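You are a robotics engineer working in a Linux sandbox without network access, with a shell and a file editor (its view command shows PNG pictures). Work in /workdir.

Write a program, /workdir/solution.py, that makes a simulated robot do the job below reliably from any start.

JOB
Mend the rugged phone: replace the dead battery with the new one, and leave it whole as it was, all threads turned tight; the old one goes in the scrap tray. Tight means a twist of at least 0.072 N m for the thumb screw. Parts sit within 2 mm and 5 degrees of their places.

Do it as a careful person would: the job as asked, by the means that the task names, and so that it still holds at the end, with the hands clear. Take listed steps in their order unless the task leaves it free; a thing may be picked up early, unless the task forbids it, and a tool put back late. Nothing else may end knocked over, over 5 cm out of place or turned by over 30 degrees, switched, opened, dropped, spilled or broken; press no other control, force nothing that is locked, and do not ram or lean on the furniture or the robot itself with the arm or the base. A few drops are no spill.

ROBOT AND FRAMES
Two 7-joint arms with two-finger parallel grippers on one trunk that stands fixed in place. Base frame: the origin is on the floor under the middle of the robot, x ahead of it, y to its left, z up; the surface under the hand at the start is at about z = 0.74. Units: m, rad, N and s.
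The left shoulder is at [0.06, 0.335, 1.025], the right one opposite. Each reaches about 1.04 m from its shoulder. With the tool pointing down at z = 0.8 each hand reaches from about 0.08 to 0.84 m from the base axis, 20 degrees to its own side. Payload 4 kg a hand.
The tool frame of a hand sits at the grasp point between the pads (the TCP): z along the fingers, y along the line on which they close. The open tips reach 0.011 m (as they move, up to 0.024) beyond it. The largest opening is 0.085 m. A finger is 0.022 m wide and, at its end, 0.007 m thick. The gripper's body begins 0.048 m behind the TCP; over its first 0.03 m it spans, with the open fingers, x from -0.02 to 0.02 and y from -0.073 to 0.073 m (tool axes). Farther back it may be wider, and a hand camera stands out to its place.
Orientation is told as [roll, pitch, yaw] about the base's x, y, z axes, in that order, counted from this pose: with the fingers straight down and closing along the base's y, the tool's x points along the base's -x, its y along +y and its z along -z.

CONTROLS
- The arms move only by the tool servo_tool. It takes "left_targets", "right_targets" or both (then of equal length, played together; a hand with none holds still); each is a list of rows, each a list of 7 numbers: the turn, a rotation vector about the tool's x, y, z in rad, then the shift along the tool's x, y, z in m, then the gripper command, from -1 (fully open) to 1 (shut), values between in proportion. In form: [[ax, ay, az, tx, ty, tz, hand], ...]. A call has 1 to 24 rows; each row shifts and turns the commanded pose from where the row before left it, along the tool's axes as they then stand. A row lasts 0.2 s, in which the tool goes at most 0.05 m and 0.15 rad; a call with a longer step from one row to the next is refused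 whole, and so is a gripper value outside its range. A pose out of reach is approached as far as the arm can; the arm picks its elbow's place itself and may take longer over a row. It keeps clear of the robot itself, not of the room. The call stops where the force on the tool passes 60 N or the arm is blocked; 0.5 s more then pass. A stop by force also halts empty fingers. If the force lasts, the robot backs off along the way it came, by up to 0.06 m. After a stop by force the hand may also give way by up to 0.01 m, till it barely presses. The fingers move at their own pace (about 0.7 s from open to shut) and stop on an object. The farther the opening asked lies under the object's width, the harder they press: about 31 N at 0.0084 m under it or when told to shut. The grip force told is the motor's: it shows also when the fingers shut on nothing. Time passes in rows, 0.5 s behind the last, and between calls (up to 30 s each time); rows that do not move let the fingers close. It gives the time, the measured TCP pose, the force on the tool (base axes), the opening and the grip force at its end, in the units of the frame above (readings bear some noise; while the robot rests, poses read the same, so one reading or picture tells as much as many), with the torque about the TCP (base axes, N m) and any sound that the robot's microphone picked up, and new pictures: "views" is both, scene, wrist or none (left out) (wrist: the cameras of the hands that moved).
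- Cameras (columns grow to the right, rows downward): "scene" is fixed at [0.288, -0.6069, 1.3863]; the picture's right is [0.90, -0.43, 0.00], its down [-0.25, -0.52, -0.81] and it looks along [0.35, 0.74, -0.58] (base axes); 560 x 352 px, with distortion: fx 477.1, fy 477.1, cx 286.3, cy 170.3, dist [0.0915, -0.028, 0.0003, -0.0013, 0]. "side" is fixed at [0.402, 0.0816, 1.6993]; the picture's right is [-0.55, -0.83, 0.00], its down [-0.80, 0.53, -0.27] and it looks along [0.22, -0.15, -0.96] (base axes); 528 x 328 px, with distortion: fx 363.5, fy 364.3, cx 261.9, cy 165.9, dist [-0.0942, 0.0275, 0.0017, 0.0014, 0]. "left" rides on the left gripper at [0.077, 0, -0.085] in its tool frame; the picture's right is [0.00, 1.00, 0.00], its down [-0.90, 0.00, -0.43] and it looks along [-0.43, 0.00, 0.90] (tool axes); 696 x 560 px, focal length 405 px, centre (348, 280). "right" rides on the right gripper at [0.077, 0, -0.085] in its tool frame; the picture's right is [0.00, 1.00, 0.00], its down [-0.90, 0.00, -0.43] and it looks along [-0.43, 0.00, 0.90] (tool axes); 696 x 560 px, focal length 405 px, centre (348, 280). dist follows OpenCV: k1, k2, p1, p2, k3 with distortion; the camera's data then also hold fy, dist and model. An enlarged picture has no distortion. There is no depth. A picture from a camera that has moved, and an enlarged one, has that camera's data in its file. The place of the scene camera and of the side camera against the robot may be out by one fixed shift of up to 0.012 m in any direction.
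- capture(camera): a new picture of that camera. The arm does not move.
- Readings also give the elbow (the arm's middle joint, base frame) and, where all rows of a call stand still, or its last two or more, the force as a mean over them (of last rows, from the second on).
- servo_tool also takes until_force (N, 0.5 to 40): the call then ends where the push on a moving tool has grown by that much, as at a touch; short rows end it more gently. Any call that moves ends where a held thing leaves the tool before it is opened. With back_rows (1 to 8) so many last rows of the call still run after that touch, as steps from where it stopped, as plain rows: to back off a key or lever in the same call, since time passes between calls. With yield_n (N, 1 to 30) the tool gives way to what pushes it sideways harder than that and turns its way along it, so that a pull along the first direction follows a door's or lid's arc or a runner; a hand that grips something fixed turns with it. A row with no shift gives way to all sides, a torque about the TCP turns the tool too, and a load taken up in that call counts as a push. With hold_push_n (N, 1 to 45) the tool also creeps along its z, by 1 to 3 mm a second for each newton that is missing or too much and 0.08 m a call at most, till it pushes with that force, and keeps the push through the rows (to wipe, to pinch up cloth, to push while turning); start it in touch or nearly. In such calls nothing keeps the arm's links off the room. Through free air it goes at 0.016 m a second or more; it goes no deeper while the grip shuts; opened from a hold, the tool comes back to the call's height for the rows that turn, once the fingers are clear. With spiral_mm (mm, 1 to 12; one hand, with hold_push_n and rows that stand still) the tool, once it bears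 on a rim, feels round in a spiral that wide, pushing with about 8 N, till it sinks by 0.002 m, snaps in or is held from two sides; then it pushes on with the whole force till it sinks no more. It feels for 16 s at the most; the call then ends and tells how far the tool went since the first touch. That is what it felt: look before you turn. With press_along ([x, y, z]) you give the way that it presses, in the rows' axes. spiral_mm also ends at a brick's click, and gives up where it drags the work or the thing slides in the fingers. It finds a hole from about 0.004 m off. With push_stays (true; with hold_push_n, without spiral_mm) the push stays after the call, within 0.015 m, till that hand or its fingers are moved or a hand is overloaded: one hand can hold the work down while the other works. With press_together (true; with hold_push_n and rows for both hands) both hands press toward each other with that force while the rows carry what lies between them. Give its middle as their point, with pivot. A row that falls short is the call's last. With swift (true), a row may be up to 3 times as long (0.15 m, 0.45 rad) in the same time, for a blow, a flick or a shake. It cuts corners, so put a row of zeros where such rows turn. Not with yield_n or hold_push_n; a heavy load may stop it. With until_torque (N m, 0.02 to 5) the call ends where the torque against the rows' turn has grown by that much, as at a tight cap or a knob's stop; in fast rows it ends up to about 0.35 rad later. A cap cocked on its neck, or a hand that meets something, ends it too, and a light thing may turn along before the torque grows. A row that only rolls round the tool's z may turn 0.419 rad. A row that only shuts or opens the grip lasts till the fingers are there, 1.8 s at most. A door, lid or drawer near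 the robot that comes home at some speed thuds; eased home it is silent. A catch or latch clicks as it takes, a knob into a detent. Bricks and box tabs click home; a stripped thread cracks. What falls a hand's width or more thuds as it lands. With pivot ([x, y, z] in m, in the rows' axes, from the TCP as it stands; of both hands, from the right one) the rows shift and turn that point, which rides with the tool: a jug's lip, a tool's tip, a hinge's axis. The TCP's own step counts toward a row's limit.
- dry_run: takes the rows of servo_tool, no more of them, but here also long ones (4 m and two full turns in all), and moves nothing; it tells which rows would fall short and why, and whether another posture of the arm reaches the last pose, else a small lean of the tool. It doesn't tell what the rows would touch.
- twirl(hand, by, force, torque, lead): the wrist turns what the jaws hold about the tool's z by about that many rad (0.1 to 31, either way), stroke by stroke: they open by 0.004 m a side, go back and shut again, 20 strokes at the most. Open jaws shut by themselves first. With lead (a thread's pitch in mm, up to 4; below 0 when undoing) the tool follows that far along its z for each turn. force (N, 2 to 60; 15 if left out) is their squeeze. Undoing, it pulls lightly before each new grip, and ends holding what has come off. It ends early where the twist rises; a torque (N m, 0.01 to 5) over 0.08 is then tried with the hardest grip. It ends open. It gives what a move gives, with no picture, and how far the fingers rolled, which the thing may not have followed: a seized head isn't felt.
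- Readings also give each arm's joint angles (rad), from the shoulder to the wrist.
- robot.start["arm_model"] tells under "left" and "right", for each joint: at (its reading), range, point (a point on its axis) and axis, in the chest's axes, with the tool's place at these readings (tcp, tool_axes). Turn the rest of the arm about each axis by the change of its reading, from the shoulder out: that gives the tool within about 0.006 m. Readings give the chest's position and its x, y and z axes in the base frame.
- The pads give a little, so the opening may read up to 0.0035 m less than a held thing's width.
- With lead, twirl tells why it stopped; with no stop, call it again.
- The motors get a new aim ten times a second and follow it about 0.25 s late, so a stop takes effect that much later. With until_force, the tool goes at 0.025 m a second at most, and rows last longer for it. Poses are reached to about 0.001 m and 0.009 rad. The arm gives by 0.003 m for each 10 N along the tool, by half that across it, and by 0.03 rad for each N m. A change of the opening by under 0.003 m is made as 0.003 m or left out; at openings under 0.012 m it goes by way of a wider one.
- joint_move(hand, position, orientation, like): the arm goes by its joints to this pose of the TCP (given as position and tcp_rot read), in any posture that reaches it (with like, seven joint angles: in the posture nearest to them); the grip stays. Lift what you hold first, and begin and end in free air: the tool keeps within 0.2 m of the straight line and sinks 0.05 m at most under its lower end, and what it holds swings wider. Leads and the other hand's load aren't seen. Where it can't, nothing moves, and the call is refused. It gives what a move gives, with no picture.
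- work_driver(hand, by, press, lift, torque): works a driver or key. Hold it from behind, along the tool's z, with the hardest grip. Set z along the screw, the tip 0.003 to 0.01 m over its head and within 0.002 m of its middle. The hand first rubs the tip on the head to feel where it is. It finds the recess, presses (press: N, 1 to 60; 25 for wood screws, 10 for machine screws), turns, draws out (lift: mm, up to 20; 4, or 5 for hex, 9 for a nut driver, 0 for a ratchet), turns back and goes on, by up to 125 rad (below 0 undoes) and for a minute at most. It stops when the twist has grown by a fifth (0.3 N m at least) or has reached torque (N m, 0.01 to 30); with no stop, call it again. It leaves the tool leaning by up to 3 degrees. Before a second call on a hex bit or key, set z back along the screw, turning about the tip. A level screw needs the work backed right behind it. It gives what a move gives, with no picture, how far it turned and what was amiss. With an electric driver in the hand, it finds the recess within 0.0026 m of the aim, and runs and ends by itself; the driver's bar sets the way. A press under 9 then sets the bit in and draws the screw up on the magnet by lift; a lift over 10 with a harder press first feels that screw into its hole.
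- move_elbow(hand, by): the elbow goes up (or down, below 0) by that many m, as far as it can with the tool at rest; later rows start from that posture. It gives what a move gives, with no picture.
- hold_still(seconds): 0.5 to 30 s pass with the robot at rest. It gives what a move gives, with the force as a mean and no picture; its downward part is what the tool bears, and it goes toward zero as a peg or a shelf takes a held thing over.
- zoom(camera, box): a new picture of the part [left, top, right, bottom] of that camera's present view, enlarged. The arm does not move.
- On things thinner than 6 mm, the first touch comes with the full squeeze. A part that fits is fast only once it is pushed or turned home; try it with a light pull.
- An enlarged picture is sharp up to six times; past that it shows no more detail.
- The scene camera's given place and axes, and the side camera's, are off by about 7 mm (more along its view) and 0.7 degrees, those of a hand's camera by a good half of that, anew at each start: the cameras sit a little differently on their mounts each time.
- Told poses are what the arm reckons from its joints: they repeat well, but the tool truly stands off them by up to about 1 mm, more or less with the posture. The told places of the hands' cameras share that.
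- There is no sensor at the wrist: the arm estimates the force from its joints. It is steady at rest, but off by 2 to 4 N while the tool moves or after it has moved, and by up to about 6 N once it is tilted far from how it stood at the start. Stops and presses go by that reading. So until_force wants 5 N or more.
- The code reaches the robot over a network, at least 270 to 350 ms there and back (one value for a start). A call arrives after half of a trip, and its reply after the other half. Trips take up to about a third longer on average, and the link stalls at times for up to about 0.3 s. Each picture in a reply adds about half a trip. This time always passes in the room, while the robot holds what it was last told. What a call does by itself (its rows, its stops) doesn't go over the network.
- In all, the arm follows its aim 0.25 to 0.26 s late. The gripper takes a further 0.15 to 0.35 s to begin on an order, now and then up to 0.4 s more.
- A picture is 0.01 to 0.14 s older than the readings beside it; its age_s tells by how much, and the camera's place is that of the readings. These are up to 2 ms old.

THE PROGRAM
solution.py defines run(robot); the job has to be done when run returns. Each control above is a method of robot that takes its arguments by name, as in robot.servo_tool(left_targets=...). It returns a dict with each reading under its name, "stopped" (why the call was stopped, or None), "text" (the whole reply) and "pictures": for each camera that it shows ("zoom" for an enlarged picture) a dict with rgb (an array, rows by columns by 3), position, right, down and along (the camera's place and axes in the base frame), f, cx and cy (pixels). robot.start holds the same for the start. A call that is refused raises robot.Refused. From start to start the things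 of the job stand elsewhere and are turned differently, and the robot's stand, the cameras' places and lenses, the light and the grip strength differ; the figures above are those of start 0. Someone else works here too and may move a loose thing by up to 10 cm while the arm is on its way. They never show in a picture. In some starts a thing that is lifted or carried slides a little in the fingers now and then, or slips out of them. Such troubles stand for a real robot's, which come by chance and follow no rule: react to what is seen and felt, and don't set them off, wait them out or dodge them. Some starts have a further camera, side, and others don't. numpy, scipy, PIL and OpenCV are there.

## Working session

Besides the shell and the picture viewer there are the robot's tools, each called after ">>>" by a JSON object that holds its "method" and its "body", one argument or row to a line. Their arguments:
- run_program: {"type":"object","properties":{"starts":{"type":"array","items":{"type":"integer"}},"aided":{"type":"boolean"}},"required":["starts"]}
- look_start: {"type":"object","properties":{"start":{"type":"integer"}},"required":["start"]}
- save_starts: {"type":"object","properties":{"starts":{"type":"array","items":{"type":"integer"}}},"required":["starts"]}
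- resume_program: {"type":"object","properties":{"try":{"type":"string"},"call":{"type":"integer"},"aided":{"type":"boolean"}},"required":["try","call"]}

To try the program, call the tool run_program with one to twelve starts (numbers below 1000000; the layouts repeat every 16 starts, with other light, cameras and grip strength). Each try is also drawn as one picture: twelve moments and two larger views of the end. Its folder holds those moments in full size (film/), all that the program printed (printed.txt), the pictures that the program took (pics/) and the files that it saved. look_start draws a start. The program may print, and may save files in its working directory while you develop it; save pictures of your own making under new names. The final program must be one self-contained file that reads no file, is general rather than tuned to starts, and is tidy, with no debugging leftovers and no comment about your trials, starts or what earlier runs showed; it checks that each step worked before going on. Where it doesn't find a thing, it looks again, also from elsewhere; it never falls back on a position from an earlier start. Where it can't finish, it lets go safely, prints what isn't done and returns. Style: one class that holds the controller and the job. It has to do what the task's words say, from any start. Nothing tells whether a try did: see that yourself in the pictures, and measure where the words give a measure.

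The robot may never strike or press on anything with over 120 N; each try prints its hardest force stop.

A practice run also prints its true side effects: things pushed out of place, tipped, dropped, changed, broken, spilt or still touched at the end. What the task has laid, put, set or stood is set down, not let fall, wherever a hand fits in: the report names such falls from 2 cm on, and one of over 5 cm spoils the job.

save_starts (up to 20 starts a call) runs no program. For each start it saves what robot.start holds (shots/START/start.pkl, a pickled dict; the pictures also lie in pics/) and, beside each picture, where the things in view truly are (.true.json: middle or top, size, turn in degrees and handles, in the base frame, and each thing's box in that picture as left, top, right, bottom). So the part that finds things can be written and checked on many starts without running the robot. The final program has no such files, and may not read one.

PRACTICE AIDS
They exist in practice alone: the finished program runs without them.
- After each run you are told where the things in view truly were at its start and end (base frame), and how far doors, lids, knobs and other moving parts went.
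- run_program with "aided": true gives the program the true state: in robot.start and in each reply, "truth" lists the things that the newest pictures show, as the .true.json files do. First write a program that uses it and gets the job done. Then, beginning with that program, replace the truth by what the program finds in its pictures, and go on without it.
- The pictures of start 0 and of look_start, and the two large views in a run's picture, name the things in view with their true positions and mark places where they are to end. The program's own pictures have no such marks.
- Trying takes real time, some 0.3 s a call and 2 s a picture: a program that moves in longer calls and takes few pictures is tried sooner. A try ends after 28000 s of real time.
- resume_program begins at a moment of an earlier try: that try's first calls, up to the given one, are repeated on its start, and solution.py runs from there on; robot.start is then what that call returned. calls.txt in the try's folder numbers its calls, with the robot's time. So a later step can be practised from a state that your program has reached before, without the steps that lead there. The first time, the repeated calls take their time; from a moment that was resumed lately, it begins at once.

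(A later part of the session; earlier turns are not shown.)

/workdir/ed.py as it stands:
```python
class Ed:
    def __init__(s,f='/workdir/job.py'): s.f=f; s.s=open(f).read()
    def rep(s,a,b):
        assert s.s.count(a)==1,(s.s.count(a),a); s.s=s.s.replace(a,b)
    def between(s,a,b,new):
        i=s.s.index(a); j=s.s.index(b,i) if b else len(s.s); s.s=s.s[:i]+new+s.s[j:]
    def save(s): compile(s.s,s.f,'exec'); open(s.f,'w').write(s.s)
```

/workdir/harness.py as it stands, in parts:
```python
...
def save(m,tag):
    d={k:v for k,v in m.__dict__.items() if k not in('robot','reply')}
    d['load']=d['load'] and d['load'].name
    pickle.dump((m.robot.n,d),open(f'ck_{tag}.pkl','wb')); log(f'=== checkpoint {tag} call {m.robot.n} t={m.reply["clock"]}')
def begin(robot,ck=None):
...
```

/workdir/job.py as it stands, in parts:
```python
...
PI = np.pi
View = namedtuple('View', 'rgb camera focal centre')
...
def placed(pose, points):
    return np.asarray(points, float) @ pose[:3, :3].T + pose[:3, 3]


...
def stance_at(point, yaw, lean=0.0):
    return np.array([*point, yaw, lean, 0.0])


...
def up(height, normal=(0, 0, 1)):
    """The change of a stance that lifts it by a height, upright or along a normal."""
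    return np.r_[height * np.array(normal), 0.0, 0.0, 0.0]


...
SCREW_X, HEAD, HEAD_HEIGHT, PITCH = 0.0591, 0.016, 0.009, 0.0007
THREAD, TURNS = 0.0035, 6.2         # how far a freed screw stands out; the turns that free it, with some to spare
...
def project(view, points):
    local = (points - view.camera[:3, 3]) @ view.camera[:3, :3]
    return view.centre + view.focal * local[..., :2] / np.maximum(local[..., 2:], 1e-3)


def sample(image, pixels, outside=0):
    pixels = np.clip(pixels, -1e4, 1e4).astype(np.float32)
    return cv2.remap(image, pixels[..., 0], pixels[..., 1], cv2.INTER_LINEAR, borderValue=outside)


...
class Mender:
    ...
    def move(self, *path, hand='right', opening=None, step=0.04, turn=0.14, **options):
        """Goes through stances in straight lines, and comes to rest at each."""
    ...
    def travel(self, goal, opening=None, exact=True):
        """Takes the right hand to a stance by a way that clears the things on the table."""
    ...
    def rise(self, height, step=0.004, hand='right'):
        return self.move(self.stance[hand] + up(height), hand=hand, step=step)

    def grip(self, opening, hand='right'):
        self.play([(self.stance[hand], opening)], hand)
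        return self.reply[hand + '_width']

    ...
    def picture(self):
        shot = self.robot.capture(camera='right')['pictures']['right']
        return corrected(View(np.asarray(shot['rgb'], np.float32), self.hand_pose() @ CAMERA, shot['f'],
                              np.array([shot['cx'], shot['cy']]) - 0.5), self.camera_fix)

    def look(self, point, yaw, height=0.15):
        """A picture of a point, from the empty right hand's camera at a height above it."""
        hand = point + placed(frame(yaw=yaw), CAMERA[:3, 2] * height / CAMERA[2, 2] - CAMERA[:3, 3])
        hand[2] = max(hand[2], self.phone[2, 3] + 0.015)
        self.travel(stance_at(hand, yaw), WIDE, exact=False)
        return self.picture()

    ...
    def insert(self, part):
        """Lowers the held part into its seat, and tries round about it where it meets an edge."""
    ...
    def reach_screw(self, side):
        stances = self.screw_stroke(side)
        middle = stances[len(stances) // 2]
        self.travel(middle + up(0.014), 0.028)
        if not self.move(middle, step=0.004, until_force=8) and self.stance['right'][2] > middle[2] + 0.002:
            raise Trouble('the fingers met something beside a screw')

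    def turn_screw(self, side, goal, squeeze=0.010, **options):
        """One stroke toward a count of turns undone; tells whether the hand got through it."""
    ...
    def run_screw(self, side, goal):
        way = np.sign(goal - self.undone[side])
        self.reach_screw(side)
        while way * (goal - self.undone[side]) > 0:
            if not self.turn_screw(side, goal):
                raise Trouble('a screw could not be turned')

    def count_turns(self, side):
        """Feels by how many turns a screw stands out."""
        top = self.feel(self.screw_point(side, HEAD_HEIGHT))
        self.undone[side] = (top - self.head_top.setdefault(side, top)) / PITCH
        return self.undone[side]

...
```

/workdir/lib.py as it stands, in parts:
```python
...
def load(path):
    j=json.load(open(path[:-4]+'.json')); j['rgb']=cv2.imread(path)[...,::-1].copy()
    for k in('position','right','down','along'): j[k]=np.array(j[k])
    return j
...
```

```bash
cd /workdir && cat > solution.py <<'EOF'
import sys; sys.path.insert(0,'/workdir')
import harness, job, numpy as np
from job import *
def tr(m,tag):
    m.picture()
    print(tag,[(t['name'][:5],t.get('middle'),t.get('turn')) for t in m.robot.tr if any(k in t['name'] for k in('screw','cover','rugged'))])
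def run(robot):
    m=harness.begin(robot,'/workdir/runs/051_start147/ck_3.pkl')
    m.look(m.phone[:3,3],-PI/2); tr(m,'start'); print(m.robot.tr[0])
    for side in (1,-1):
        m.reach_screw(side); m.grip(0.010); m.rise(0.004,0.002); print(m.reply['right_wrist_force'],m.reply['right_position']); tr(m,f'lift {side}')
        m.rise(-0.004,0.002); m.grip(0.028); m.rise(0.015)
    m.look(m.phone[:3,3],-PI/2); tr(m,'end')
EOF
```

```text
(no output)
```

>>> {"method": "resume_program", "body": {
  "try": "051_start147",
  "call": 75,
  "aided": true
}}

```text
start 147: the program ran to its end; ended at 319 s after 22 calls; force stops 0; side effects: none; picture: runs/052_start147/film.png
truly, at the start (base frame, m): new battery middle [0.663, -0.331, 0.747], turned -57.0 degrees; back cover middle [0.619, -0.12, 0.769], turned -90.0 degrees; thumb screw middle [0.56, -0.12, 0.775], turned -90.0 degrees; thumb screw middle [0.678, -0.12, 0.775], turned -90.0 degrees; fix scrap top [0.618, 0.07, 0.744], turned -90.0 degrees; scrap tray middle [0.618, 0.07, 0.755], turned -90.0 degrees; rugged phone middle [0.628, -0.12, 0.762], turned -90.0 degrees
truly, at the end (base frame, m): new battery middle [0.663, -0.331, 0.747], turned -57.0 degrees; back cover middle [0.618, -0.119, 0.769], turned -90.0 degrees; thumb screw middle [0.56, -0.119, 0.778], turned -38.0 degrees; thumb screw middle [0.678, -0.119, 0.778], turned -12.0 degrees; fix scrap top [0.618, 0.07, 0.744], turned -90.0 degrees; rugged phone middle [0.628, -0.119, 0.762], turned -90.0 degrees; scrap tray middle [0.618, 0.07, 0.755], turned -90.0 degrees; leaflet middle [0.87, 0.005, 0.873], turned -90.0 degrees
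start [('back ', None, None), ('thumb', None, None), ('thumb', None, None), ('rugge', None, None)]
{'name': 'new battery', 'centre': [0.663, -0.331, 0.747], 'size': [0.045, 0.054, 0.007], 'yaw': -57.0, 'tilt': 0, 'foot_top_z': [0.744, 0.751]}
[-0.3, -1.6, 0.4] [0.6787, -0.1193, 0.8073]
lift 1 [('back ', None, None), ('thumb', None, None), ('thumb', None, None), ('rugge', None, None)]
[0.5, -2.3, -2.6] [0.5604, -0.12, 0.8065]
lift -1 [('back ', None, None), ('thumb', None, None), ('thumb', None, None), ('rugge', None, None)]
end [('back ', None, None), ('thumb', None, None), ('thumb', None, None), ('rugge', None, None)]
```

```bash
cd /workdir && cat > solution.py <<'EOF'
import sys; sys.path.insert(0,'/workdir')
import harness, job, numpy as np
from job import *
def tr(m,tag):
    m.picture()
    print(tag,[(t['name'][:5],t['centre'][2],t['yaw'],t['tilt']) for t in m.robot.tr if any(k in t['name'] for k in('screw','cover','rugged'))])
def run(robot):
    m=harness.begin(robot,'/workdir/runs/051_start147/ck_2.pkl')
    side=-1
    m.count_turns(side); m.reach_screw(side); tr(m,'start')
    for k in range(4):
        m.turn_screw(side,20); tr(m,f'{m.undone[side]:.2f}')
    for k in range(12):
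        m.turn_screw(side,m.undone[side]+0.24); tr(m,f'{m.undone[side]:.2f}')
        if m.undone[side]>4.4:
            m.reach_screw(side); m.grip(0.010); m.rise(0.004,0.002); tr(m,f'    lift Fz={m.reply["right_wrist_force"][2]}')
            m.rise(-0.004,0.002); m.grip(0.028)
EOF
```

```text
(no output)
```

>>> {"method": "resume_program", "body": {
  "try": "051_start147",
  "call": 53,
  "aided": true
}}

```text
start 147: the program ran to its end; ended at 429 s after 117 calls; force stops 0; side effects: none; picture: runs/053_start147/film.png
truly, at the start (base frame, m): new battery middle [0.663, -0.331, 0.747], turned -57.0 degrees; back cover middle [0.619, -0.12, 0.769], turned -90.0 degrees; thumb screw middle [0.56, -0.12, 0.775], turned -90.0 degrees; thumb screw middle [0.678, -0.12, 0.775], turned -90.0 degrees; fix scrap top [0.618, 0.07, 0.744], turned -90.0 degrees; scrap tray middle [0.618, 0.07, 0.755], turned -90.0 degrees; rugged phone middle [0.628, -0.12, 0.762], turned -90.0 degrees
truly, at the end (base frame, m): new battery middle [0.663, -0.331, 0.747], turned -57.0 degrees; back cover middle [0.619, -0.12, 0.769], turned -90.0 degrees; thumb screw middle [0.56, -0.119, 0.778], turned 123.0 degrees; thumb screw middle [0.678, -0.12, 0.778], turned -12.0 degrees; fix scrap top [0.618, 0.07, 0.744], turned -90.0 degrees; rugged phone middle [0.628, -0.12, 0.762], turned -90.0 degrees; scrap tray middle [0.618, 0.07, 0.755], turned -90.0 degrees; leaflet middle [0.87, 0.005, 0.873], turned -90.0 degrees
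-12.0, 0), ('rugge', 0.762, -90.0, 0)]
4.06 [('back ', 0.769, -90.0, 0), ('thumb', 0.778, -67.0, 0), ('thumb', 0.778, -12.0, 0), ('rugge', 0.762, -90.0, 0)]
4.32 [('back ', 0.769, -90.0, 0), ('thumb', 0.778, 25.0, 0), ('thumb', 0.778, -12.0, 0), ('rugge', 0.762, -90.0, 0)]
4.57 [('back ', 0.769, -90.0, 0), ('thumb', 0.778, 117.0, 0), ('thumb', 0.778, -12.0, 0), ('rugge', 0.762, -90.0, 0)]
    lift Fz=-1.5 [('back ', 0.771, -90.0, 1), ('thumb', 0.781, 117.0, 1), ('thumb', 0.779, -12.0, 1), ('rugge', 0.763, -90.0, 1)]
4.83 [('back ', 0.769, -90.0, 0), ('thumb', 0.778, -152.0, 0), ('thumb', 0.778, -12.0, 0), ('rugge', 0.762, -90.0, 0)]
    lift Fz=-1.9 [('back ', 0.771, -90.0, 1), ('thumb', 0.781, -152.0, 1), ('thumb', 0.779, -12.0, 1), ('rugge', 0.763, -90.0, 1)]
5.08 [('back ', 0.769, -90.0, 0), ('thumb', 0.778, -61.0, 0), ('thumb', 0.778, -12.0, 0), ('rugge', 0.762, -90.0, 0)]
    lift Fz=0.0 [('back ', 0.769, -90.0, 0), ('thumb', 0.783, -61.0, 0), ('thumb', 0.778, -12.0, 0), ('rugge', 0.762, -90.0, 0)]
5.33 [('back ', 0.769, -90.0, 0), ('thumb', 0.778, 29.0, 0), ('thumb', 0.778, -12.0, 0), ('rugge', 0.762, -90.0, 0)]
    lift Fz=0.6 [('back ', 0.769, -90.0, 0), ('thumb', 0.782, 30.0, 0), ('thumb', 0.778, -12.0, 0), ('rugge', 0.762, -90.0, 0)]
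5.59 [('back ', 0.769, -90.0, 0), ('thumb', 0.778, 118.0, 0), ('thumb', 0.778, -12.0, 0), ('rugge', 0.762, -90.0, 0)]
    lift Fz=0.0 [('back ', 0.769, -90.0, 0), ('thumb', 0.782, 116.0, 0), ('thumb', 0.778, -12.0, 0), ('rugge', 0.762, -90.0, 0)]
5.84 [('back ', 0.769, -90.0, 0), ('thumb', 0.778, -153.0, 0), ('thumb', 0.778, -12.0, 0), ('rugge', 0.762, -90.0, 0)]
    lift Fz=-0.8 [('back ', 0.769, -90.0, 0), ('thumb', 0.783, -155.0, 1), ('thumb', 0.778, -12.0, 0), ('rugge', 0.762, -90.0, 0)]
6.10 [('back ', 0.769, -90.0, 0), ('thumb', 0.778, -60.0, 0), ('thumb', 0.778, -12.0, 0), ('rugge', 0.762, -90.0, 0)]
    lift Fz=1.4 [('back ', 0.769, -90.0, 0), ('thumb', 0.782, -60.0, 0), ('thumb', 0.778, -12.0, 0), ('rugge', 0.762, -90.0, 0)]
6.35 [('back ', 0.769, -90.0, 0), ('thumb', 0.778, 32.0, 0), ('thumb', 0.778, -12.0, 0), ('rugge', 0.762, -90.0, 0)]
    lift Fz=0.2 [('back ', 0.769, -90.0, 0), ('thumb', 0.782, 31.0, 0), ('thumb', 0.778, -12.0, 0), ('rugge', 0.762, -90.0, 0)]
6.60 [('back ', 0.769, -90.0, 0), ('thumb', 0.778, 123.0, 0), ('thumb', 0.778, -12.0, 0), ('rugge', 0.762, -90.0, 0)]
    lift Fz=0.7 [('back ', 0.769, -90.0, 0), ('thumb', 0.782, 123.0, 0), ('thumb', 0.778, -12.0, 0), ('rugge', 0.762, -90.0, 0)]
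```

```bash
cd /workdir && head -6 runs/053_start147/printed.txt; cat > solution.py <<'EOF'
def run(robot):
    r=robot.capture(camera='scene')
    print([(t['name'][:5],t['centre'],t['yaw'],t['tilt']) for t in r['truth'] if any(k in t['name'] for k in('screw','cover','rugged'))])
    r=robot.capture(camera='right')
    print([(t['name'][:5],t['centre'],t['yaw'],t['tilt']) for t in r['truth'] if any(k in t['name'] for k in('screw','cover','rugged'))])
EOF
```

```text
start [('back ', 0.769, -90.0, 0), ('thumb', 0.775, -90.0, 0), ('thumb', 0.778, -11.0, 0), ('rugge', 0.762, -90.0, 0)]
0.89 [('back ', 0.769, -90.0, 0), ('thumb', 0.776, -128.0, 0), ('thumb', 0.778, -11.0, 0), ('rugge', 0.762, -90.0, 0)]
1.78 [('back ', 0.769, -90.0, 0), ('thumb', 0.776, -170.0, 0), ('thumb', 0.778, -11.0, 0), ('rugge', 0.762, -90.0, 0)]
2.67 [('back ', 0.769, -90.0, 0), ('thumb', 0.777, 149.0, 0), ('thumb', 0.778, -11.0, 0), ('rugge', 0.762, -90.0, 0)]
3.56 [('back ', 0.769, -90.0, 0), ('thumb', 0.777, 110.0, 0), ('thumb', 0.778, -12.0, 0), ('rugge', 0.762, -90.0, 0)]
3.81 [('back ', 0.769, -90.0, 0), ('thumb', 0.778, -159.0, 0), ('thumb', 0.778, -12.0, 0), ('rugge', 0.762, -90.0, 0)]
```

>>> {"method": "resume_program", "body": {
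  "try": "051_start147",
  "call": 72,
  "aided": true
}}

```text
start 147: the program ran to its end; ended at 278 s after 2 calls; force stops 0; side effects: none; picture: runs/054_start147/film.png
truly, at the start (base frame, m): new battery middle [0.663, -0.331, 0.747], turned -57.0 degrees; back cover middle [0.619, -0.12, 0.769], turned -90.0 degrees; thumb screw middle [0.56, -0.12, 0.775], turned -90.0 degrees; thumb screw middle [0.678, -0.12, 0.775], turned -90.0 degrees; fix scrap top [0.618, 0.07, 0.744], turned -90.0 degrees; scrap tray middle [0.618, 0.07, 0.755], turned -90.0 degrees; rugged phone middle [0.628, -0.12, 0.762], turned -90.0 degrees
truly, at the end (base frame, m): new battery middle [0.663, -0.331, 0.747], turned -57.0 degrees; back cover middle [0.619, -0.119, 0.769], turned -90.0 degrees; thumb screw middle [0.56, -0.12, 0.778], turned -37.0 degrees; thumb screw middle [0.678, -0.119, 0.778], turned -12.0 degrees; fix scrap top [0.618, 0.07, 0.744], turned -90.0 degrees; rugged phone middle [0.628, -0.119, 0.762], turned -90.0 degrees; scrap tray middle [0.618, 0.07, 0.755], turned -90.0 degrees; leaflet middle [0.87, 0.005, 0.873], turned -90.0 degrees
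[('back ', [0.619, -0.119, 0.769], -90.0, 0), ('thumb', [0.56, -0.12, 0.778], -37.0, 0), ('thumb', [0.678, -0.119, 0.778], -12.0, 0), ('rugge', [0.628, -0.119, 0.762], -90.0, 0)]
[('back ', [0.619, -0.119, 0.769], -90.0, 0), ('thumb', [0.56, -0.12, 0.778], -37.0, 0), ('thumb', [0.678, -0.119, 0.778], -12.0, 0), ('rugge', [0.628, -0.119, 0.762], -90.0, 0)]
```

>>> {"method": "resume_program", "body": {
  "try": "051_start147",
  "call": 70,
  "aided": true
}}

```text
start 147: the program ran to its end; ended at 266 s after 2 calls; force stops 0; side effects: none; picture: runs/055_start147/film.png
truly, at the start (base frame, m): new battery middle [0.663, -0.331, 0.747], turned -57.0 degrees; back cover middle [0.619, -0.12, 0.769], turned -90.0 degrees; thumb screw middle [0.56, -0.12, 0.775], turned -90.0 degrees; thumb screw middle [0.678, -0.12, 0.775], turned -90.0 degrees; fix scrap top [0.618, 0.07, 0.744], turned -90.0 degrees; scrap tray middle [0.618, 0.07, 0.755], turned -90.0 degrees; rugged phone middle [0.628, -0.12, 0.762], turned -90.0 degrees
truly, at the end (base frame, m): new battery middle [0.663, -0.331, 0.747], turned -57.0 degrees; back cover middle [0.619, -0.12, 0.769], turned -90.0 degrees; thumb screw middle [0.56, -0.12, 0.778], turned 21.0 degrees; thumb screw middle [0.678, -0.119, 0.778], turned -12.0 degrees; fix scrap top [0.618, 0.07, 0.744], turned -90.0 degrees; rugged phone middle [0.628, -0.119, 0.762], turned -90.0 degrees; scrap tray middle [0.618, 0.07, 0.755], turned -90.0 degrees; leaflet middle [0.87, 0.005, 0.873], turned -90.0 degrees
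[('back ', [0.619, -0.12, 0.769], -90.0, 0), ('thumb', [0.56, -0.12, 0.778], 21.0, 0), ('thumb', [0.678, -0.119, 0.778], -12.0, 0), ('rugge', [0.628, -0.119, 0.762], -90.0, 0)]
[('back ', [0.619, -0.12, 0.769], -90.0, 0), ('thumb', [0.56, -0.12, 0.778], 21.0, 0), ('thumb', [0.678, -0.119, 0.778], -12.0, 0), ('rugge', [0.628, -0.119, 0.762], -90.0, 0)]
```

```bash
cd /workdir && cat > solution.py <<'EOF'
import sys; sys.path.insert(0,'/workdir')
import harness, job, numpy as np
from job import *
def tr(m,tag):
    m.picture()
    print(tag,[(t['name'][:5],t['centre'][2],t['yaw'],t['tilt']) for t in m.robot.tr if any(k in t['name'] for k in('screw','cover','rugged'))])
def run(robot):
    m=harness.begin(robot,'/workdir/runs/051_start147/ck_3.pkl')
    m.stance['right'][3]=0.246
    tr(m,'start')
    m.grip(0.010); tr(m,'grip'); m.rise(0.004,0.002); tr(m,'lift')
EOF
```

```text
(no output)
```

>>> {"method": "resume_program", "body": {
  "try": "051_start147",
  "call": 72,
  "aided": true
}}

```text
start 147: the program ran to its end; ended at 283 s after 5 calls; force stops 0; side effects: fix screw0 is still touched; picture: runs/056_start147/film.png
truly, at the start (base frame, m): new battery middle [0.663, -0.331, 0.747], turned -57.0 degrees; back cover middle [0.619, -0.12, 0.769], turned -90.0 degrees; thumb screw middle [0.56, -0.12, 0.775], turned -90.0 degrees; thumb screw middle [0.678, -0.12, 0.775], turned -90.0 degrees; fix scrap top [0.618, 0.07, 0.744], turned -90.0 degrees; scrap tray middle [0.618, 0.07, 0.755], turned -90.0 degrees; rugged phone middle [0.628, -0.12, 0.762], turned -90.0 degrees
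truly, at the end (base frame, m): new battery middle [0.663, -0.331, 0.747], turned -57.0 degrees; back cover middle [0.619, -0.12, 0.771], turned -90.0 degrees; thumb screw middle [0.56, -0.12, 0.781], turned -37.0 degrees; thumb screw middle [0.678, -0.12, 0.779], turned -12.0 degrees; fix scrap top [0.618, 0.07, 0.744], turned -90.0 degrees; rugged phone middle [0.628, -0.119, 0.763], turned -90.0 degrees; scrap tray middle [0.618, 0.07, 0.755], turned -90.0 degrees; leaflet middle [0.87, 0.005, 0.873], turned -90.0 degrees
DIVERGED 0.01790395300694196
start [('back ', 0.769, -90.0, 0), ('thumb', 0.778, -37.0, 0), ('thumb', 0.778, -12.0, 0), ('rugge', 0.762, -90.0, 0)]
grip [('back ', 0.769, -90.0, 0), ('thumb', 0.778, -37.0, 0), ('thumb', 0.778, -12.0, 0), ('rugge', 0.762, -90.0, 0)]
lift [('back ', 0.771, -90.0, 1), ('thumb', 0.781, -37.0, 1), ('thumb', 0.779, -12.0, 1), ('rugge', 0.763, -90.0, 1)]
```

View /workdir/runs/051_start147/film.png

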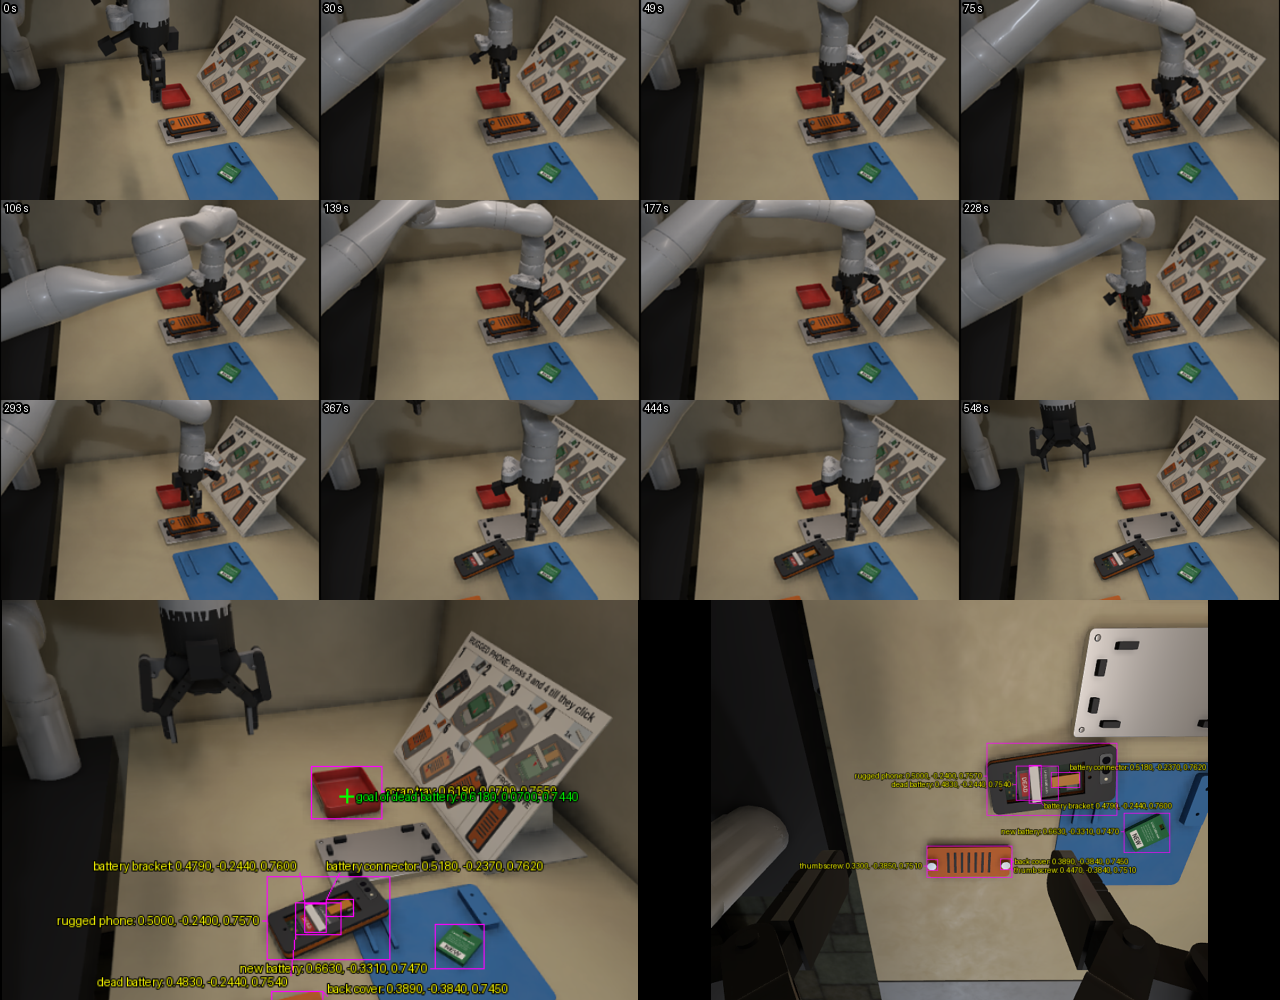

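```bash
cd /workdir && cat > solution.py <<'EOF'
import sys; sys.path.insert(0,'/workdir')
import harness, job, numpy as np, pickle
from job import *
V=[]
def tr(m,tag):
    V.append(tuple(m.picture()))
    print(tag,m.reply['right_position'],m.reply['right_wrist_force'],[(t['name'][:5],t['centre'][2],t['yaw'],t['tilt']) for t in m.robot.tr if any(k in t['name'] for k in('screw','cover','rugged'))])
def lifts(m,tag):
    m.travel(stance_at(m.phone[:3,3]+[0,0,0.015],-PI),0.067); m.move(stance_at(m.phone[:3,3]+[0,0,-0.004],-PI),step=0.004); m.grip(0.049)
    tr(m,tag)
    for k in range(3):
        m.rise(0.004,0.002); tr(m,k)
    m.rise(-0.012,0.002); m.grip(0.067); tr(m,'down'); m.rise(0.015)
def run(robot):
    m=harness.begin(robot,'/workdir/runs/051_start147/ck_3.pkl')
    lifts(m,'near engaged')
    m.undone[-1]=5.5; m.run_screw(-1,6)
    m.undone[1]=5; m.run_screw(1,4.7)
    lifts(m,'far engaged')
    m.undone[1]=5.5; m.run_screw(1,6.3)
    lifts(m,'free')
    pickle.dump((m.phone,V),open('v.pkl','wb'))
EOF
```

```text
(no output)
```

>>> {"method": "resume_program", "body": {
  "try": "051_start147",
  "call": 75,
  "aided": true
}}

```text
start 147: the program ran to its end; ended at 384 s after 54 calls; force stops 0; side effects: none; picture: runs/057_start147/film.png
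truly, at the start (base frame, m): new battery middle [0.663, -0.331, 0.747], turned -57.0 degrees; back cover middle [0.619, -0.12, 0.769], turned -90.0 degrees; thumb screw middle [0.56, -0.12, 0.775], turned -90.0 degrees; thumb screw middle [0.678, -0.12, 0.775], turned -90.0 degrees; fix scrap top [0.618, 0.07, 0.744], turned -90.0 degrees; scrap tray middle [0.618, 0.07, 0.755], turned -90.0 degrees; rugged phone middle [0.628, -0.12, 0.762], turned -90.0 degrees
truly, at the end (base frame, m): new battery middle [0.663, -0.331, 0.747], turned -57.0 degrees; back cover middle [0.619, -0.12, 0.769], turned -90.0 degrees; thumb screw middle [0.56, -0.12, 0.778], turned -35.0 degrees; thumb screw middle [0.678, -0.119, 0.778], turned 174.0 degrees; fix scrap top [0.618, 0.07, 0.744], turned -90.0 degrees; rugged phone middle [0.628, -0.12, 0.762], turned -90.0 degrees; scrap tray middle [0.618, 0.07, 0.755], turned -90.0 degrees; leaflet middle [0.87, 0.005, 0.873], turned -90.0 degrees
near engaged [0.6192, -0.1202, 0.7896] [-0.8, -1.1, 2.2] [('back ', 0.77, -90.0, 0), ('thumb', 0.778, -37.0, 0), ('thumb', 0.778, -12.0, 0), ('rugge', 0.762, -90.0, 0)]
0 [0.6189, -0.12, 0.7933] [-1.1, -1.4, -0.4] [('back ', 0.773, -90.0, 0), ('thumb', 0.778, -37.0, 0), ('thumb', 0.779, -12.0, 0), ('rugge', 0.762, -90.0, 0)]
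1 [0.6194, -0.1201, 0.7971] [-0.9, -2.3, -1.4] [('back ', 0.777, -90.0, 0), ('thumb', 0.782, -37.0, 1), ('thumb', 0.782, -12.0, 0), ('rugge', 0.764, -90.0, 1)]
2 [0.6202, -0.1203, 0.8011] [-0.7, -2.5, -1.1] [('back ', 0.781, -90.0, 0), ('thumb', 0.787, -37.0, 3), ('thumb', 0.787, -12.0, 0), ('rugge', 0.766, -90.0, 3)]
down [0.6196, -0.1196, 0.7897] [-1.0, -2.6, 2.8] [('back ', 0.769, -90.0, 0), ('thumb', 0.778, -37.0, 0), ('thumb', 0.778, -12.0, 0), ('rugge', 0.762, -90.0, 0)]
far engaged [0.6198, -0.1195, 0.7899] [-0.8, -2.1, 1.4] [('back ', 0.77, -90.0, 0), ('thumb', 0.778, -35.0, 0), ('thumb', 0.778, -125.0, 0), ('rugge', 0.762, -90.0, 0)]
0 [0.6197, -0.1199, 0.793] [-1.8, -1.9, -0.5] [('back ', 0.773, -90.0, 0), ('thumb', 0.778, -35.0, 0), ('thumb', 0.778, -125.0, 0), ('rugge', 0.762, -90.0, 0)]
1 [0.6195, -0.1195, 0.7959] [-1.6, -2.3, -3.3] [('back ', 0.776, -90.0, 0), ('thumb', 0.781, -35.0, 0), ('thumb', 0.781, -125.0, 0), ('rugge', 0.765, -90.0, 0)]
2 [0.6194, -0.1196, 0.802] [-1.7, -2.0, -4.2] [('back ', 0.781, -90.0, 0), ('thumb', 0.787, -35.0, 0), ('thumb', 0.787, -125.0, 0), ('rugge', 0.77, -90.0, 0)]
down [0.6202, -0.1193, 0.7898] [-1.3, -2.2, 0.9] [('back ', 0.769, -90.0, 0), ('thumb', 0.778, -35.0, 0), ('thumb', 0.778, -125.0, 0), ('rugge', 0.762, -90.0, 0)]
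free [0.6199, -0.1195, 0.7898] [-1.1, -3.2, 1.1] [('back ', 0.77, -90.0, 0), ('thumb', 0.778, -35.0, 0), ('thumb', 0.778, 174.0, 0), ('rugge', 0.762, -90.0, 0)]
0 [0.6198, -0.12, 0.7931] [-0.6, -4.0, 1.7] [('back ', 0.773, -90.0, 0), ('thumb', 0.778, -35.0, 0), ('thumb', 0.778, 174.0, 0), ('rugge', 0.762, -90.0, 0)]
1 [0.6197, -0.1203, 0.7968] [-0.1, -3.8, -0.3] [('back ', 0.777, -90.0, 0), ('thumb', 0.782, -35.0, 1), ('thumb', 0.782, 174.0, 0), ('rugge', 0.764, -90.0, 1)]
2 [0.6199, -0.1203, 0.8011] [0.1, -3.0, -1.1] [('back ', 0.781, -90.0, 0), ('thumb', 0.786, -35.0, 3), ('thumb', 0.786, 174.0, 0), ('rugge', 0.766, -90.0, 3)]
down [0.6197, -0.1199, 0.7899] [-0.4, -2.1, 2.1] [('back ', 0.769, -90.0, 0), ('thumb', 0.778, -35.0, 0), ('thumb', 0.778, 174.0, 0), ('rugge', 0.762, -90.0, 0)]
```

```bash
cd /workdir && grep -A12 "run_screw(-1" runs/057_start147/log.txt | cut -c1-200; cat > solution.py <<'EOF'
import sys; sys.path.insert(0,'/workdir')
import harness, job, numpy as np, pickle
from job import *
def tr(m,tag):
    m.picture()
    print(tag,m.reply['right_position'][2],m.reply['right_wrist_force'][2],m.reply['right_ft_torque'][2],m.reply['right_width'],[(t['name'][:5],t['centre'][2],t['yaw'],t['tilt']) for t in m.robot.tr if any(k in t['name'] for k in('screw','rugged'))])
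def turn(m,a,dz=0):
    s=m.stance['right']+up(dz); s[3]+=a; m.move(s,turn=0.3); tr(m,f'turn {a} {dz}')
def run(robot):
    m=harness.begin(robot,'/workdir/runs/051_start147/ck_3.pkl')
    m.reach_screw(-1); tr(m,'start'); m.grip(0.010); tr(m,'grip')
    turn(m,0.3); turn(m,0.3); turn(m,-0.3); turn(m,-0.3); turn(m,-0.6); turn(m,-0.6); turn(m,0.6); turn(m,0.6); turn(m,0.6); turn(m,0,0.002); turn(m,0.6); turn(m,0.6); turn(m,0,0.002)
EOF
```

```text
  >run_screw(-1, 6)
  >reach_screw(-1)
      [90] r7  t=308.1 p=[0.5605, -0.1206, 0.818] e=[ 0.1 -0.6  0.5] r=[-0.002, -0.002, -2.554] F=[-2.5, -1.7, 1.5] Tz=0.22 w=0.0279 g=0.1   
      [91] r5 {'until_force': 8} t=309.9 p=[0.56, -0.1199, 0.8033] e=[-0.3  0.  -0.2] r=[-0.002, -0.002, -2.554] F=[-1.6, -1.9, 1.4] Tz=0.14 w=0.0279 g=0.1   
  >turn_screw(-1, 6)
      [92] r3  t=311.9 p=[0.5603, -0.1201, 0.8034] e=[-0.  -0.2 -0.1] r=[-0.003, -0.002, -2.953] F=[-1.0, -1.0, 0.7] Tz=0.31 w=0.0153 g=18.4   
      [93] r9  t=315.8 p=[0.5603, -0.12, 0.8035] e=[-0.  -0.1 -0.3] r=[0.005, 0.0, 0.241] F=[-0.8, -2.0, 3.2] Tz=0.42 w=0.0279 g=0.0   
    turn_screw(-1, 6) = True
  >run_screw(1, 4.7000)
  >reach_screw(1)
      [94] r12  t=319.6 p=[0.6782, -0.1198, 0.8177] e=[-0.4 -0.   0.2] r=[-0.006, 0.0, -2.62] F=[1.5, -1.1, 0.6] Tz=0.26 w=0.0279 g=0.0   
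      [95] r5 {'until_force': 8} t=321.5 p=[0.6787, -0.1197, 0.8033] e=[ 0.1 -0.  -0.2] r=[-0.006, 0.0, -2.618] F=[0.6, -1.1, 1.8] Tz=0.06 w=0.0279 g=0.2   
  >turn_screw(1, 4.7000)
```

>>> {"method": "resume_program", "body": {
  "try": "051_start147",
  "call": 75,
  "aided": true
}}

```text
start 147: the program ran to its end; ended at 319 s after 31 calls; force stops 0; side effects: fix screw0 is still touched; picture: runs/058_start147/film.png
truly, at the start (base frame, m): new battery middle [0.663, -0.331, 0.747], turned -57.0 degrees; back cover middle [0.619, -0.12, 0.769], turned -90.0 degrees; thumb screw middle [0.56, -0.12, 0.775], turned -90.0 degrees; thumb screw middle [0.678, -0.12, 0.775], turned -90.0 degrees; fix scrap top [0.618, 0.07, 0.744], turned -90.0 degrees; scrap tray middle [0.618, 0.07, 0.755], turned -90.0 degrees; rugged phone middle [0.628, -0.12, 0.762], turned -90.0 degrees
truly, at the end (base frame, m): new battery middle [0.663, -0.331, 0.747], turned -57.0 degrees; back cover middle [0.619, -0.119, 0.769], turned -90.0 degrees; thumb screw middle [0.56, -0.12, 0.783], turned 33.0 degrees; thumb screw middle [0.678, -0.119, 0.778], turned -12.0 degrees; fix scrap top [0.618, 0.07, 0.744], turned -90.0 degrees; rugged phone middle [0.628, -0.119, 0.762], turned -90.0 degrees; scrap tray middle [0.618, 0.07, 0.755], turned -90.0 degrees; leaflet middle [0.87, 0.005, 0.873], turned -90.0 degrees
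start 0.8035 2.3 0.32 0.0279 [('thumb', 0.778, -37.0, 0), ('thumb', 0.778, -12.0, 0), ('rugge', 0.762, -90.0, 0)]
grip 0.8037 2.5 0.31 0.0153 [('thumb', 0.778, -37.0, 0), ('thumb', 0.778, -12.0, 0), ('rugge', 0.762, -90.0, 0)]
turn 0.3 0 0.8035 1.6 0.24 0.0156 [('thumb', 0.778, -35.0, 0), ('thumb', 0.778, -12.0, 0), ('rugge', 0.762, -90.0, 0)]
turn 0.3 0 0.8034 1.4 0.09 0.0153 [('thumb', 0.778, -35.0, 0), ('thumb', 0.778, -12.0, 0), ('rugge', 0.762, -90.0, 0)]
turn -0.3 0 0.8034 2.2 0.23 0.0153 [('thumb', 0.778, -52.0, 0), ('thumb', 0.778, -12.0, 0), ('rugge', 0.762, -90.0, 0)]
turn -0.3 0 0.8034 1.5 0.16 0.0153 [('thumb', 0.778, -69.0, 0), ('thumb', 0.778, -11.0, 0), ('rugge', 0.762, -90.0, 0)]
turn -0.6 0 0.8034 1.0 0.19 0.0153 [('thumb', 0.778, -104.0, 0), ('thumb', 0.778, -12.0, 0), ('rugge', 0.762, -90.0, 0)]
turn -0.6 0 0.8033 0.8 0.16 0.0153 [('thumb', 0.778, -138.0, 0), ('thumb', 0.778, -12.0, 0), ('rugge', 0.762, -90.0, 0)]
turn 0.6 0 0.8034 2.1 0.25 0.0153 [('thumb', 0.778, -104.0, 0), ('thumb', 0.778, -12.0, 0), ('rugge', 0.762, -90.0, 0)]
turn 0.6 0 0.8034 1.1 0.26 0.0153 [('thumb', 0.778, -70.0, 0), ('thumb', 0.778, -12.0, 0), ('rugge', 0.762, -90.0, 0)]
turn 0.6 0 0.8034 0.3 0.17 0.0153 [('thumb', 0.778, -35.0, 0), ('thumb', 0.778, -12.0, 0), ('rugge', 0.762, -90.0, 0)]
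turn 0 0.002 0.8058 -0.3 0.13 0.0153 [('thumb', 0.78, -35.0, 0), ('thumb', 0.778, -12.0, 0), ('rugge', 0.762, -90.0, 0)]
turn 0.6 0 0.8056 2.1 0.35 0.0153 [('thumb', 0.78, -1.0, 0), ('thumb', 0.778, -12.0, 0), ('rugge', 0.762, -90.0, 0)]
turn 0.6 0 0.8059 -0.2 0.29 0.0153 [('thumb', 0.781, 33.0, 0), ('thumb', 0.778, -12.0, 0), ('rugge', 0.762, -90.0, 0)]
turn 0 0.002 0.808 -0.1 0.29 0.0153 [('thumb', 0.783, 33.0, 0), ('thumb', 0.778, -12.0, 0), ('rugge', 0.762, -90.0, 0)]
```

```bash
cd /workdir && cat > e6.py <<'EOF'
from ed import Ed
e=Ed()
e.rep('''        press = 0.001 if angle < 0 and self.undone[side] > 3.5 else 0.0
        steps = [(stance + up(PITCH * (stance[3] - start) / (2 * PI) - press), squeeze) for stance in stances[1:]]
''','''        if angle > 0:       # a light pull keeps a freed screw from catching again; a light push starts it
            pull = 0.002 if self.undone[side] * PITCH > THREAD else 0.0
        else:
            pull = -0.001 if self.undone[side] > 3.5 else 0.0
        steps = [(stance + up(PITCH * (stance[3] - start) / (2 * PI) + pull), squeeze) for stance in stances[1:]]
''')
e.save()
EOF
python3 e6.py; cat > solution.py <<'EOF'
import sys; sys.path.insert(0,'/workdir')
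import harness, job, numpy as np, pickle
from job import *
V=[]
def tr(m,tag):
    V.append(tuple(m.picture()))
    print(tag,m.reply['right_position'],m.reply['right_wrist_force'],[(t['name'][:5],t['centre'][2],t['yaw'],t['tilt']) for t in m.robot.tr if any(k in t['name'] for k in('screw','cover','rugged'))])
def lifts(m,tag):
    m.travel(stance_at(m.phone[:3,3]+[0,0,0.015],-PI),0.067); m.move(stance_at(m.phone[:3,3]+[0,0,-0.004],-PI),step=0.004); m.grip(0.049)
    tr(m,tag)
    for k in range(3):
        m.rise(0.004,0.002); tr(m,k)
    m.rise(-0.012,0.002); m.grip(0.067); tr(m,'down'); m.rise(0.015)
def run(robot):
    m=harness.begin(robot,'/workdir/runs/051_start147/ck_3.pkl')
    m.undone[-1]=5.5; m.run_screw(-1,6)
    lifts(m,'free')
    m.undone[1]=5; m.run_screw(1,4.7)
    lifts(m,'far engaged')
    m.undone[1]=5.5; m.run_screw(1,6.3)
    lifts(m,'free')
    pickle.dump((m.phone,V),open('v.pkl','wb'))
EOF
```

```text
(no output)
```

>>> {"method": "resume_program", "body": {
  "try": "051_start147",
  "call": 75,
  "aided": true
}}

```text
start 147: the program crashed; ended at 292 s after 4 calls; force stops 0; side effects: fix screw0 is still touched; picture: runs/059_start147/film.png
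truly, at the start (base frame, m): new battery middle [0.663, -0.331, 0.747], turned -57.0 degrees; back cover middle [0.619, -0.12, 0.769], turned -90.0 degrees; thumb screw middle [0.56, -0.12, 0.775], turned -90.0 degrees; thumb screw middle [0.678, -0.12, 0.775], turned -90.0 degrees; fix scrap top [0.618, 0.07, 0.744], turned -90.0 degrees; scrap tray middle [0.618, 0.07, 0.755], turned -90.0 degrees; rugged phone middle [0.628, -0.12, 0.762], turned -90.0 degrees
truly, at the end (base frame, m): new battery middle [0.663, -0.331, 0.747], turned -57.0 degrees; back cover middle [0.619, -0.119, 0.769], turned -90.0 degrees; thumb screw middle [0.56, -0.12, 0.778], turned -37.0 degrees; thumb screw middle [0.678, -0.119, 0.778], turned -12.0 degrees; fix scrap top [0.618, 0.07, 0.744], turned -90.0 degrees; rugged phone middle [0.628, -0.119, 0.762], turned -90.0 degrees; scrap tray middle [0.618, 0.07, 0.755], turned -90.0 degrees; leaflet middle [0.87, 0.005, 0.873], turned -90.0 degrees
Traceback (most recent call last):
  File "solution.py", line 16, in run
    m.undone[-1]=5.5; m.run_screw(-1,6)
                      ~~~~~~~~~~~^^^^^^
  File "/workdir/harness.py", line 38, in g
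    r=f(*a,**k)
  File "/workdir/job.py", line 893, in run_screw
    if not self.turn_screw(side, goal):
           ~~~~~~~~~~~~~~~^^^^^^^^^^^^
  File "/workdir/harness.py", line 38, in g
    r=f(*a,**k)
  File "/workdir/job.py", line 883, in turn_screw
    through = self.play(steps + [(steps[-1][0], 0.028)], **options)
  File "/workdir/job.py", line 467, in play
    self.reply = self.robot.servo_tool(**{hand + '_targets': rows}, **options)
                 ~~~~~~~~~~~~~~~~~~~~~^^^^^^^^^^^^^^^^^^^^^^^^^^^^^^^^^^^^^^^^
  File "/workdir/harness.py", line 21, in f
    r=getattr(s.r,name)(**k); s.n+=1
Refused: row 1 steps farther than a row can; nothing moved
```

```bash
cd /workdir && cat > e6.py <<'EOF'
from ed import Ed
e=Ed()
e.rep('''        steps = [(stance + up(PITCH * (stance[3] - start) / (2 * PI) + pull), squeeze) for stance in stances[1:]]
''','''        steps = [(stance + up(PITCH * (stance[3] - start) / (2 * PI) + pull), squeeze) for stance in stances[not pull:]]
''')
e.save()
EOF
python3 e6.py
```

```text
(no output)
```

>>> {"method": "resume_program", "body": {
  "try": "051_start147",
  "call": 75,
  "aided": true
}}

```text
start 147: the program ran to its end; ended at 385 s after 54 calls; force stops 0; side effects: none; picture: runs/060_start147/film.png
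truly, at the start (base frame, m): new battery middle [0.663, -0.331, 0.747], turned -57.0 degrees; back cover middle [0.619, -0.12, 0.769], turned -90.0 degrees; thumb screw middle [0.56, -0.12, 0.775], turned -90.0 degrees; thumb screw middle [0.678, -0.12, 0.775], turned -90.0 degrees; fix scrap top [0.618, 0.07, 0.744], turned -90.0 degrees; scrap tray middle [0.618, 0.07, 0.755], turned -90.0 degrees; rugged phone middle [0.628, -0.12, 0.762], turned -90.0 degrees
truly, at the end (base frame, m): new battery middle [0.663, -0.331, 0.747], turned -57.0 degrees; back cover middle [0.619, -0.12, 0.769], turned -90.0 degrees; thumb screw middle [0.56, -0.119, 0.778], turned -35.0 degrees; thumb screw middle [0.678, -0.119, 0.778], turned -177.0 degrees; fix scrap top [0.618, 0.07, 0.744], turned -90.0 degrees; rugged phone middle [0.628, -0.119, 0.762], turned -90.0 degrees; scrap tray middle [0.618, 0.07, 0.755], turned -90.0 degrees; leaflet middle [0.87, 0.005, 0.873], turned -90.0 degrees
free [0.6196, -0.1196, 0.7897] [0.4, -0.9, 3.8] [('back ', 0.77, -90.0, 0), ('thumb', 0.778, -35.0, 0), ('thumb', 0.778, -12.0, 0), ('rugge', 0.762, -89.0, 0)]
0 [0.6195, -0.1197, 0.7932] [0.5, -0.4, 2.3] [('back ', 0.773, -90.0, 0), ('thumb', 0.778, -35.0, 0), ('thumb', 0.778, -12.0, 0), ('rugge', 0.762, -89.0, 0)]
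1 [0.6197, -0.1198, 0.7966] [0.5, -0.6, -0.7] [('back ', 0.776, -90.0, 0), ('thumb', 0.782, -35.0, 1), ('thumb', 0.782, -12.0, 0), ('rugge', 0.763, -89.0, 1)]
2 [0.6196, -0.1201, 0.8006] [0.6, -0.7, -2.0] [('back ', 0.78, -90.0, 0), ('thumb', 0.786, -35.0, 3), ('thumb', 0.786, -11.0, 0), ('rugge', 0.766, -89.0, 3)]
down [0.6197, -0.1194, 0.7898] [0.3, -0.8, 1.9] [('back ', 0.769, -90.0, 0), ('thumb', 0.778, -35.0, 0), ('thumb', 0.778, -12.0, 0), ('rugge', 0.762, -90.0, 0)]
far engaged [0.6199, -0.1194, 0.7904] [-0.9, -1.8, 0.2] [('back ', 0.77, -90.0, 0), ('thumb', 0.778, -35.0, 0), ('thumb', 0.778, -125.0, 0), ('rugge', 0.762, -90.0, 0)]
0 [0.6196, -0.1193, 0.7934] [-1.2, -2.0, -0.6] [('back ', 0.773, -90.0, 0), ('thumb', 0.778, -35.0, 0), ('thumb', 0.778, -125.0, 0), ('rugge', 0.762, -90.0, 0)]
1 [0.6198, -0.1201, 0.7966] [-1.1, -2.3, -3.7] [('back ', 0.776, -90.0, 0), ('thumb', 0.782, -35.0, 0), ('thumb', 0.781, -125.0, 0), ('rugge', 0.765, -90.0, 0)]
2 [0.6196, -0.1198, 0.8016] [-1.7, -2.4, -4.3] [('back ', 0.781, -90.0, 0), ('thumb', 0.786, -35.0, 0), ('thumb', 0.786, -125.0, 0), ('rugge', 0.77, -90.0, 0)]
down [0.6191, -0.1193, 0.7899] [-0.8, -2.7, 1.1] [('back ', 0.769, -90.0, 0), ('thumb', 0.778, -35.0, 0), ('thumb', 0.778, -125.0, 0), ('rugge', 0.762, -90.0, 0)]
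free [0.6196, -0.1196, 0.7901] [-1.7, -1.8, 1.1] [('back ', 0.769, -90.0, 0), ('thumb', 0.778, -35.0, 0), ('thumb', 0.778, -176.0, 0), ('rugge', 0.762, -90.0, 0)]
0 [0.6195, -0.1198, 0.7934] [-1.5, -1.3, -0.1] [('back ', 0.773, -90.0, 0), ('thumb', 0.778, -35.0, 0), ('thumb', 0.779, -176.0, 0), ('rugge', 0.762, -90.0, 0)]
1 [0.62, -0.1196, 0.7972] [-1.8, -1.1, -2.3] [('back ', 0.777, -90.0, 0), ('thumb', 0.782, -35.0, 2), ('thumb', 0.782, -176.0, 0), ('rugge', 0.764, -90.0, 2)]
2 [0.6198, -0.1194, 0.8018] [-0.4, -1.6, -1.4] [('back ', 0.782, -90.0, 0), ('thumb', 0.787, -35.0, 3), ('thumb', 0.787, -176.0, 0), ('rugge', 0.767, -90.0, 4)]
down [0.6197, -0.1202, 0.7899] [-2.3, -1.6, 1.3] [('back ', 0.769, -90.0, 0), ('thumb', 0.778, -35.0, 0), ('thumb', 0.778, -177.0, 0), ('rugge', 0.762, -90.0, 0)]
```

```bash
cd /workdir && cat > t16.py <<'EOF'
import pickle, sys, cv2, numpy as np
from job import *
phone,V=pickle.load(open('runs/060_start147/v.pkl','rb')); V=[View(*v) for v in V]
def rect(v):
    x,y=np.meshgrid(np.arange(-0.1,0.11,0.0004),np.arange(0.06,-0.06,-0.0004))
    return sample(v.rgb,project(v,placed(phone,np.stack([x,y,0*x],-1))))
ims=[rect(V[i]) for i in (0,2,3,5,7,8)]
top=np.hstack([cv2.resize(V[i].rgb,(525,422)) for i in (0,2)])
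im=np.vstack([top]+[np.hstack([ims[i],ims[i+3]]) for i in range(3)])
cv2.imwrite('v.png',np.clip(im[...,::-1]*1.3,0,255).astype(np.uint8))
EOF
python3 t16.py
```

```text
(no output)
```

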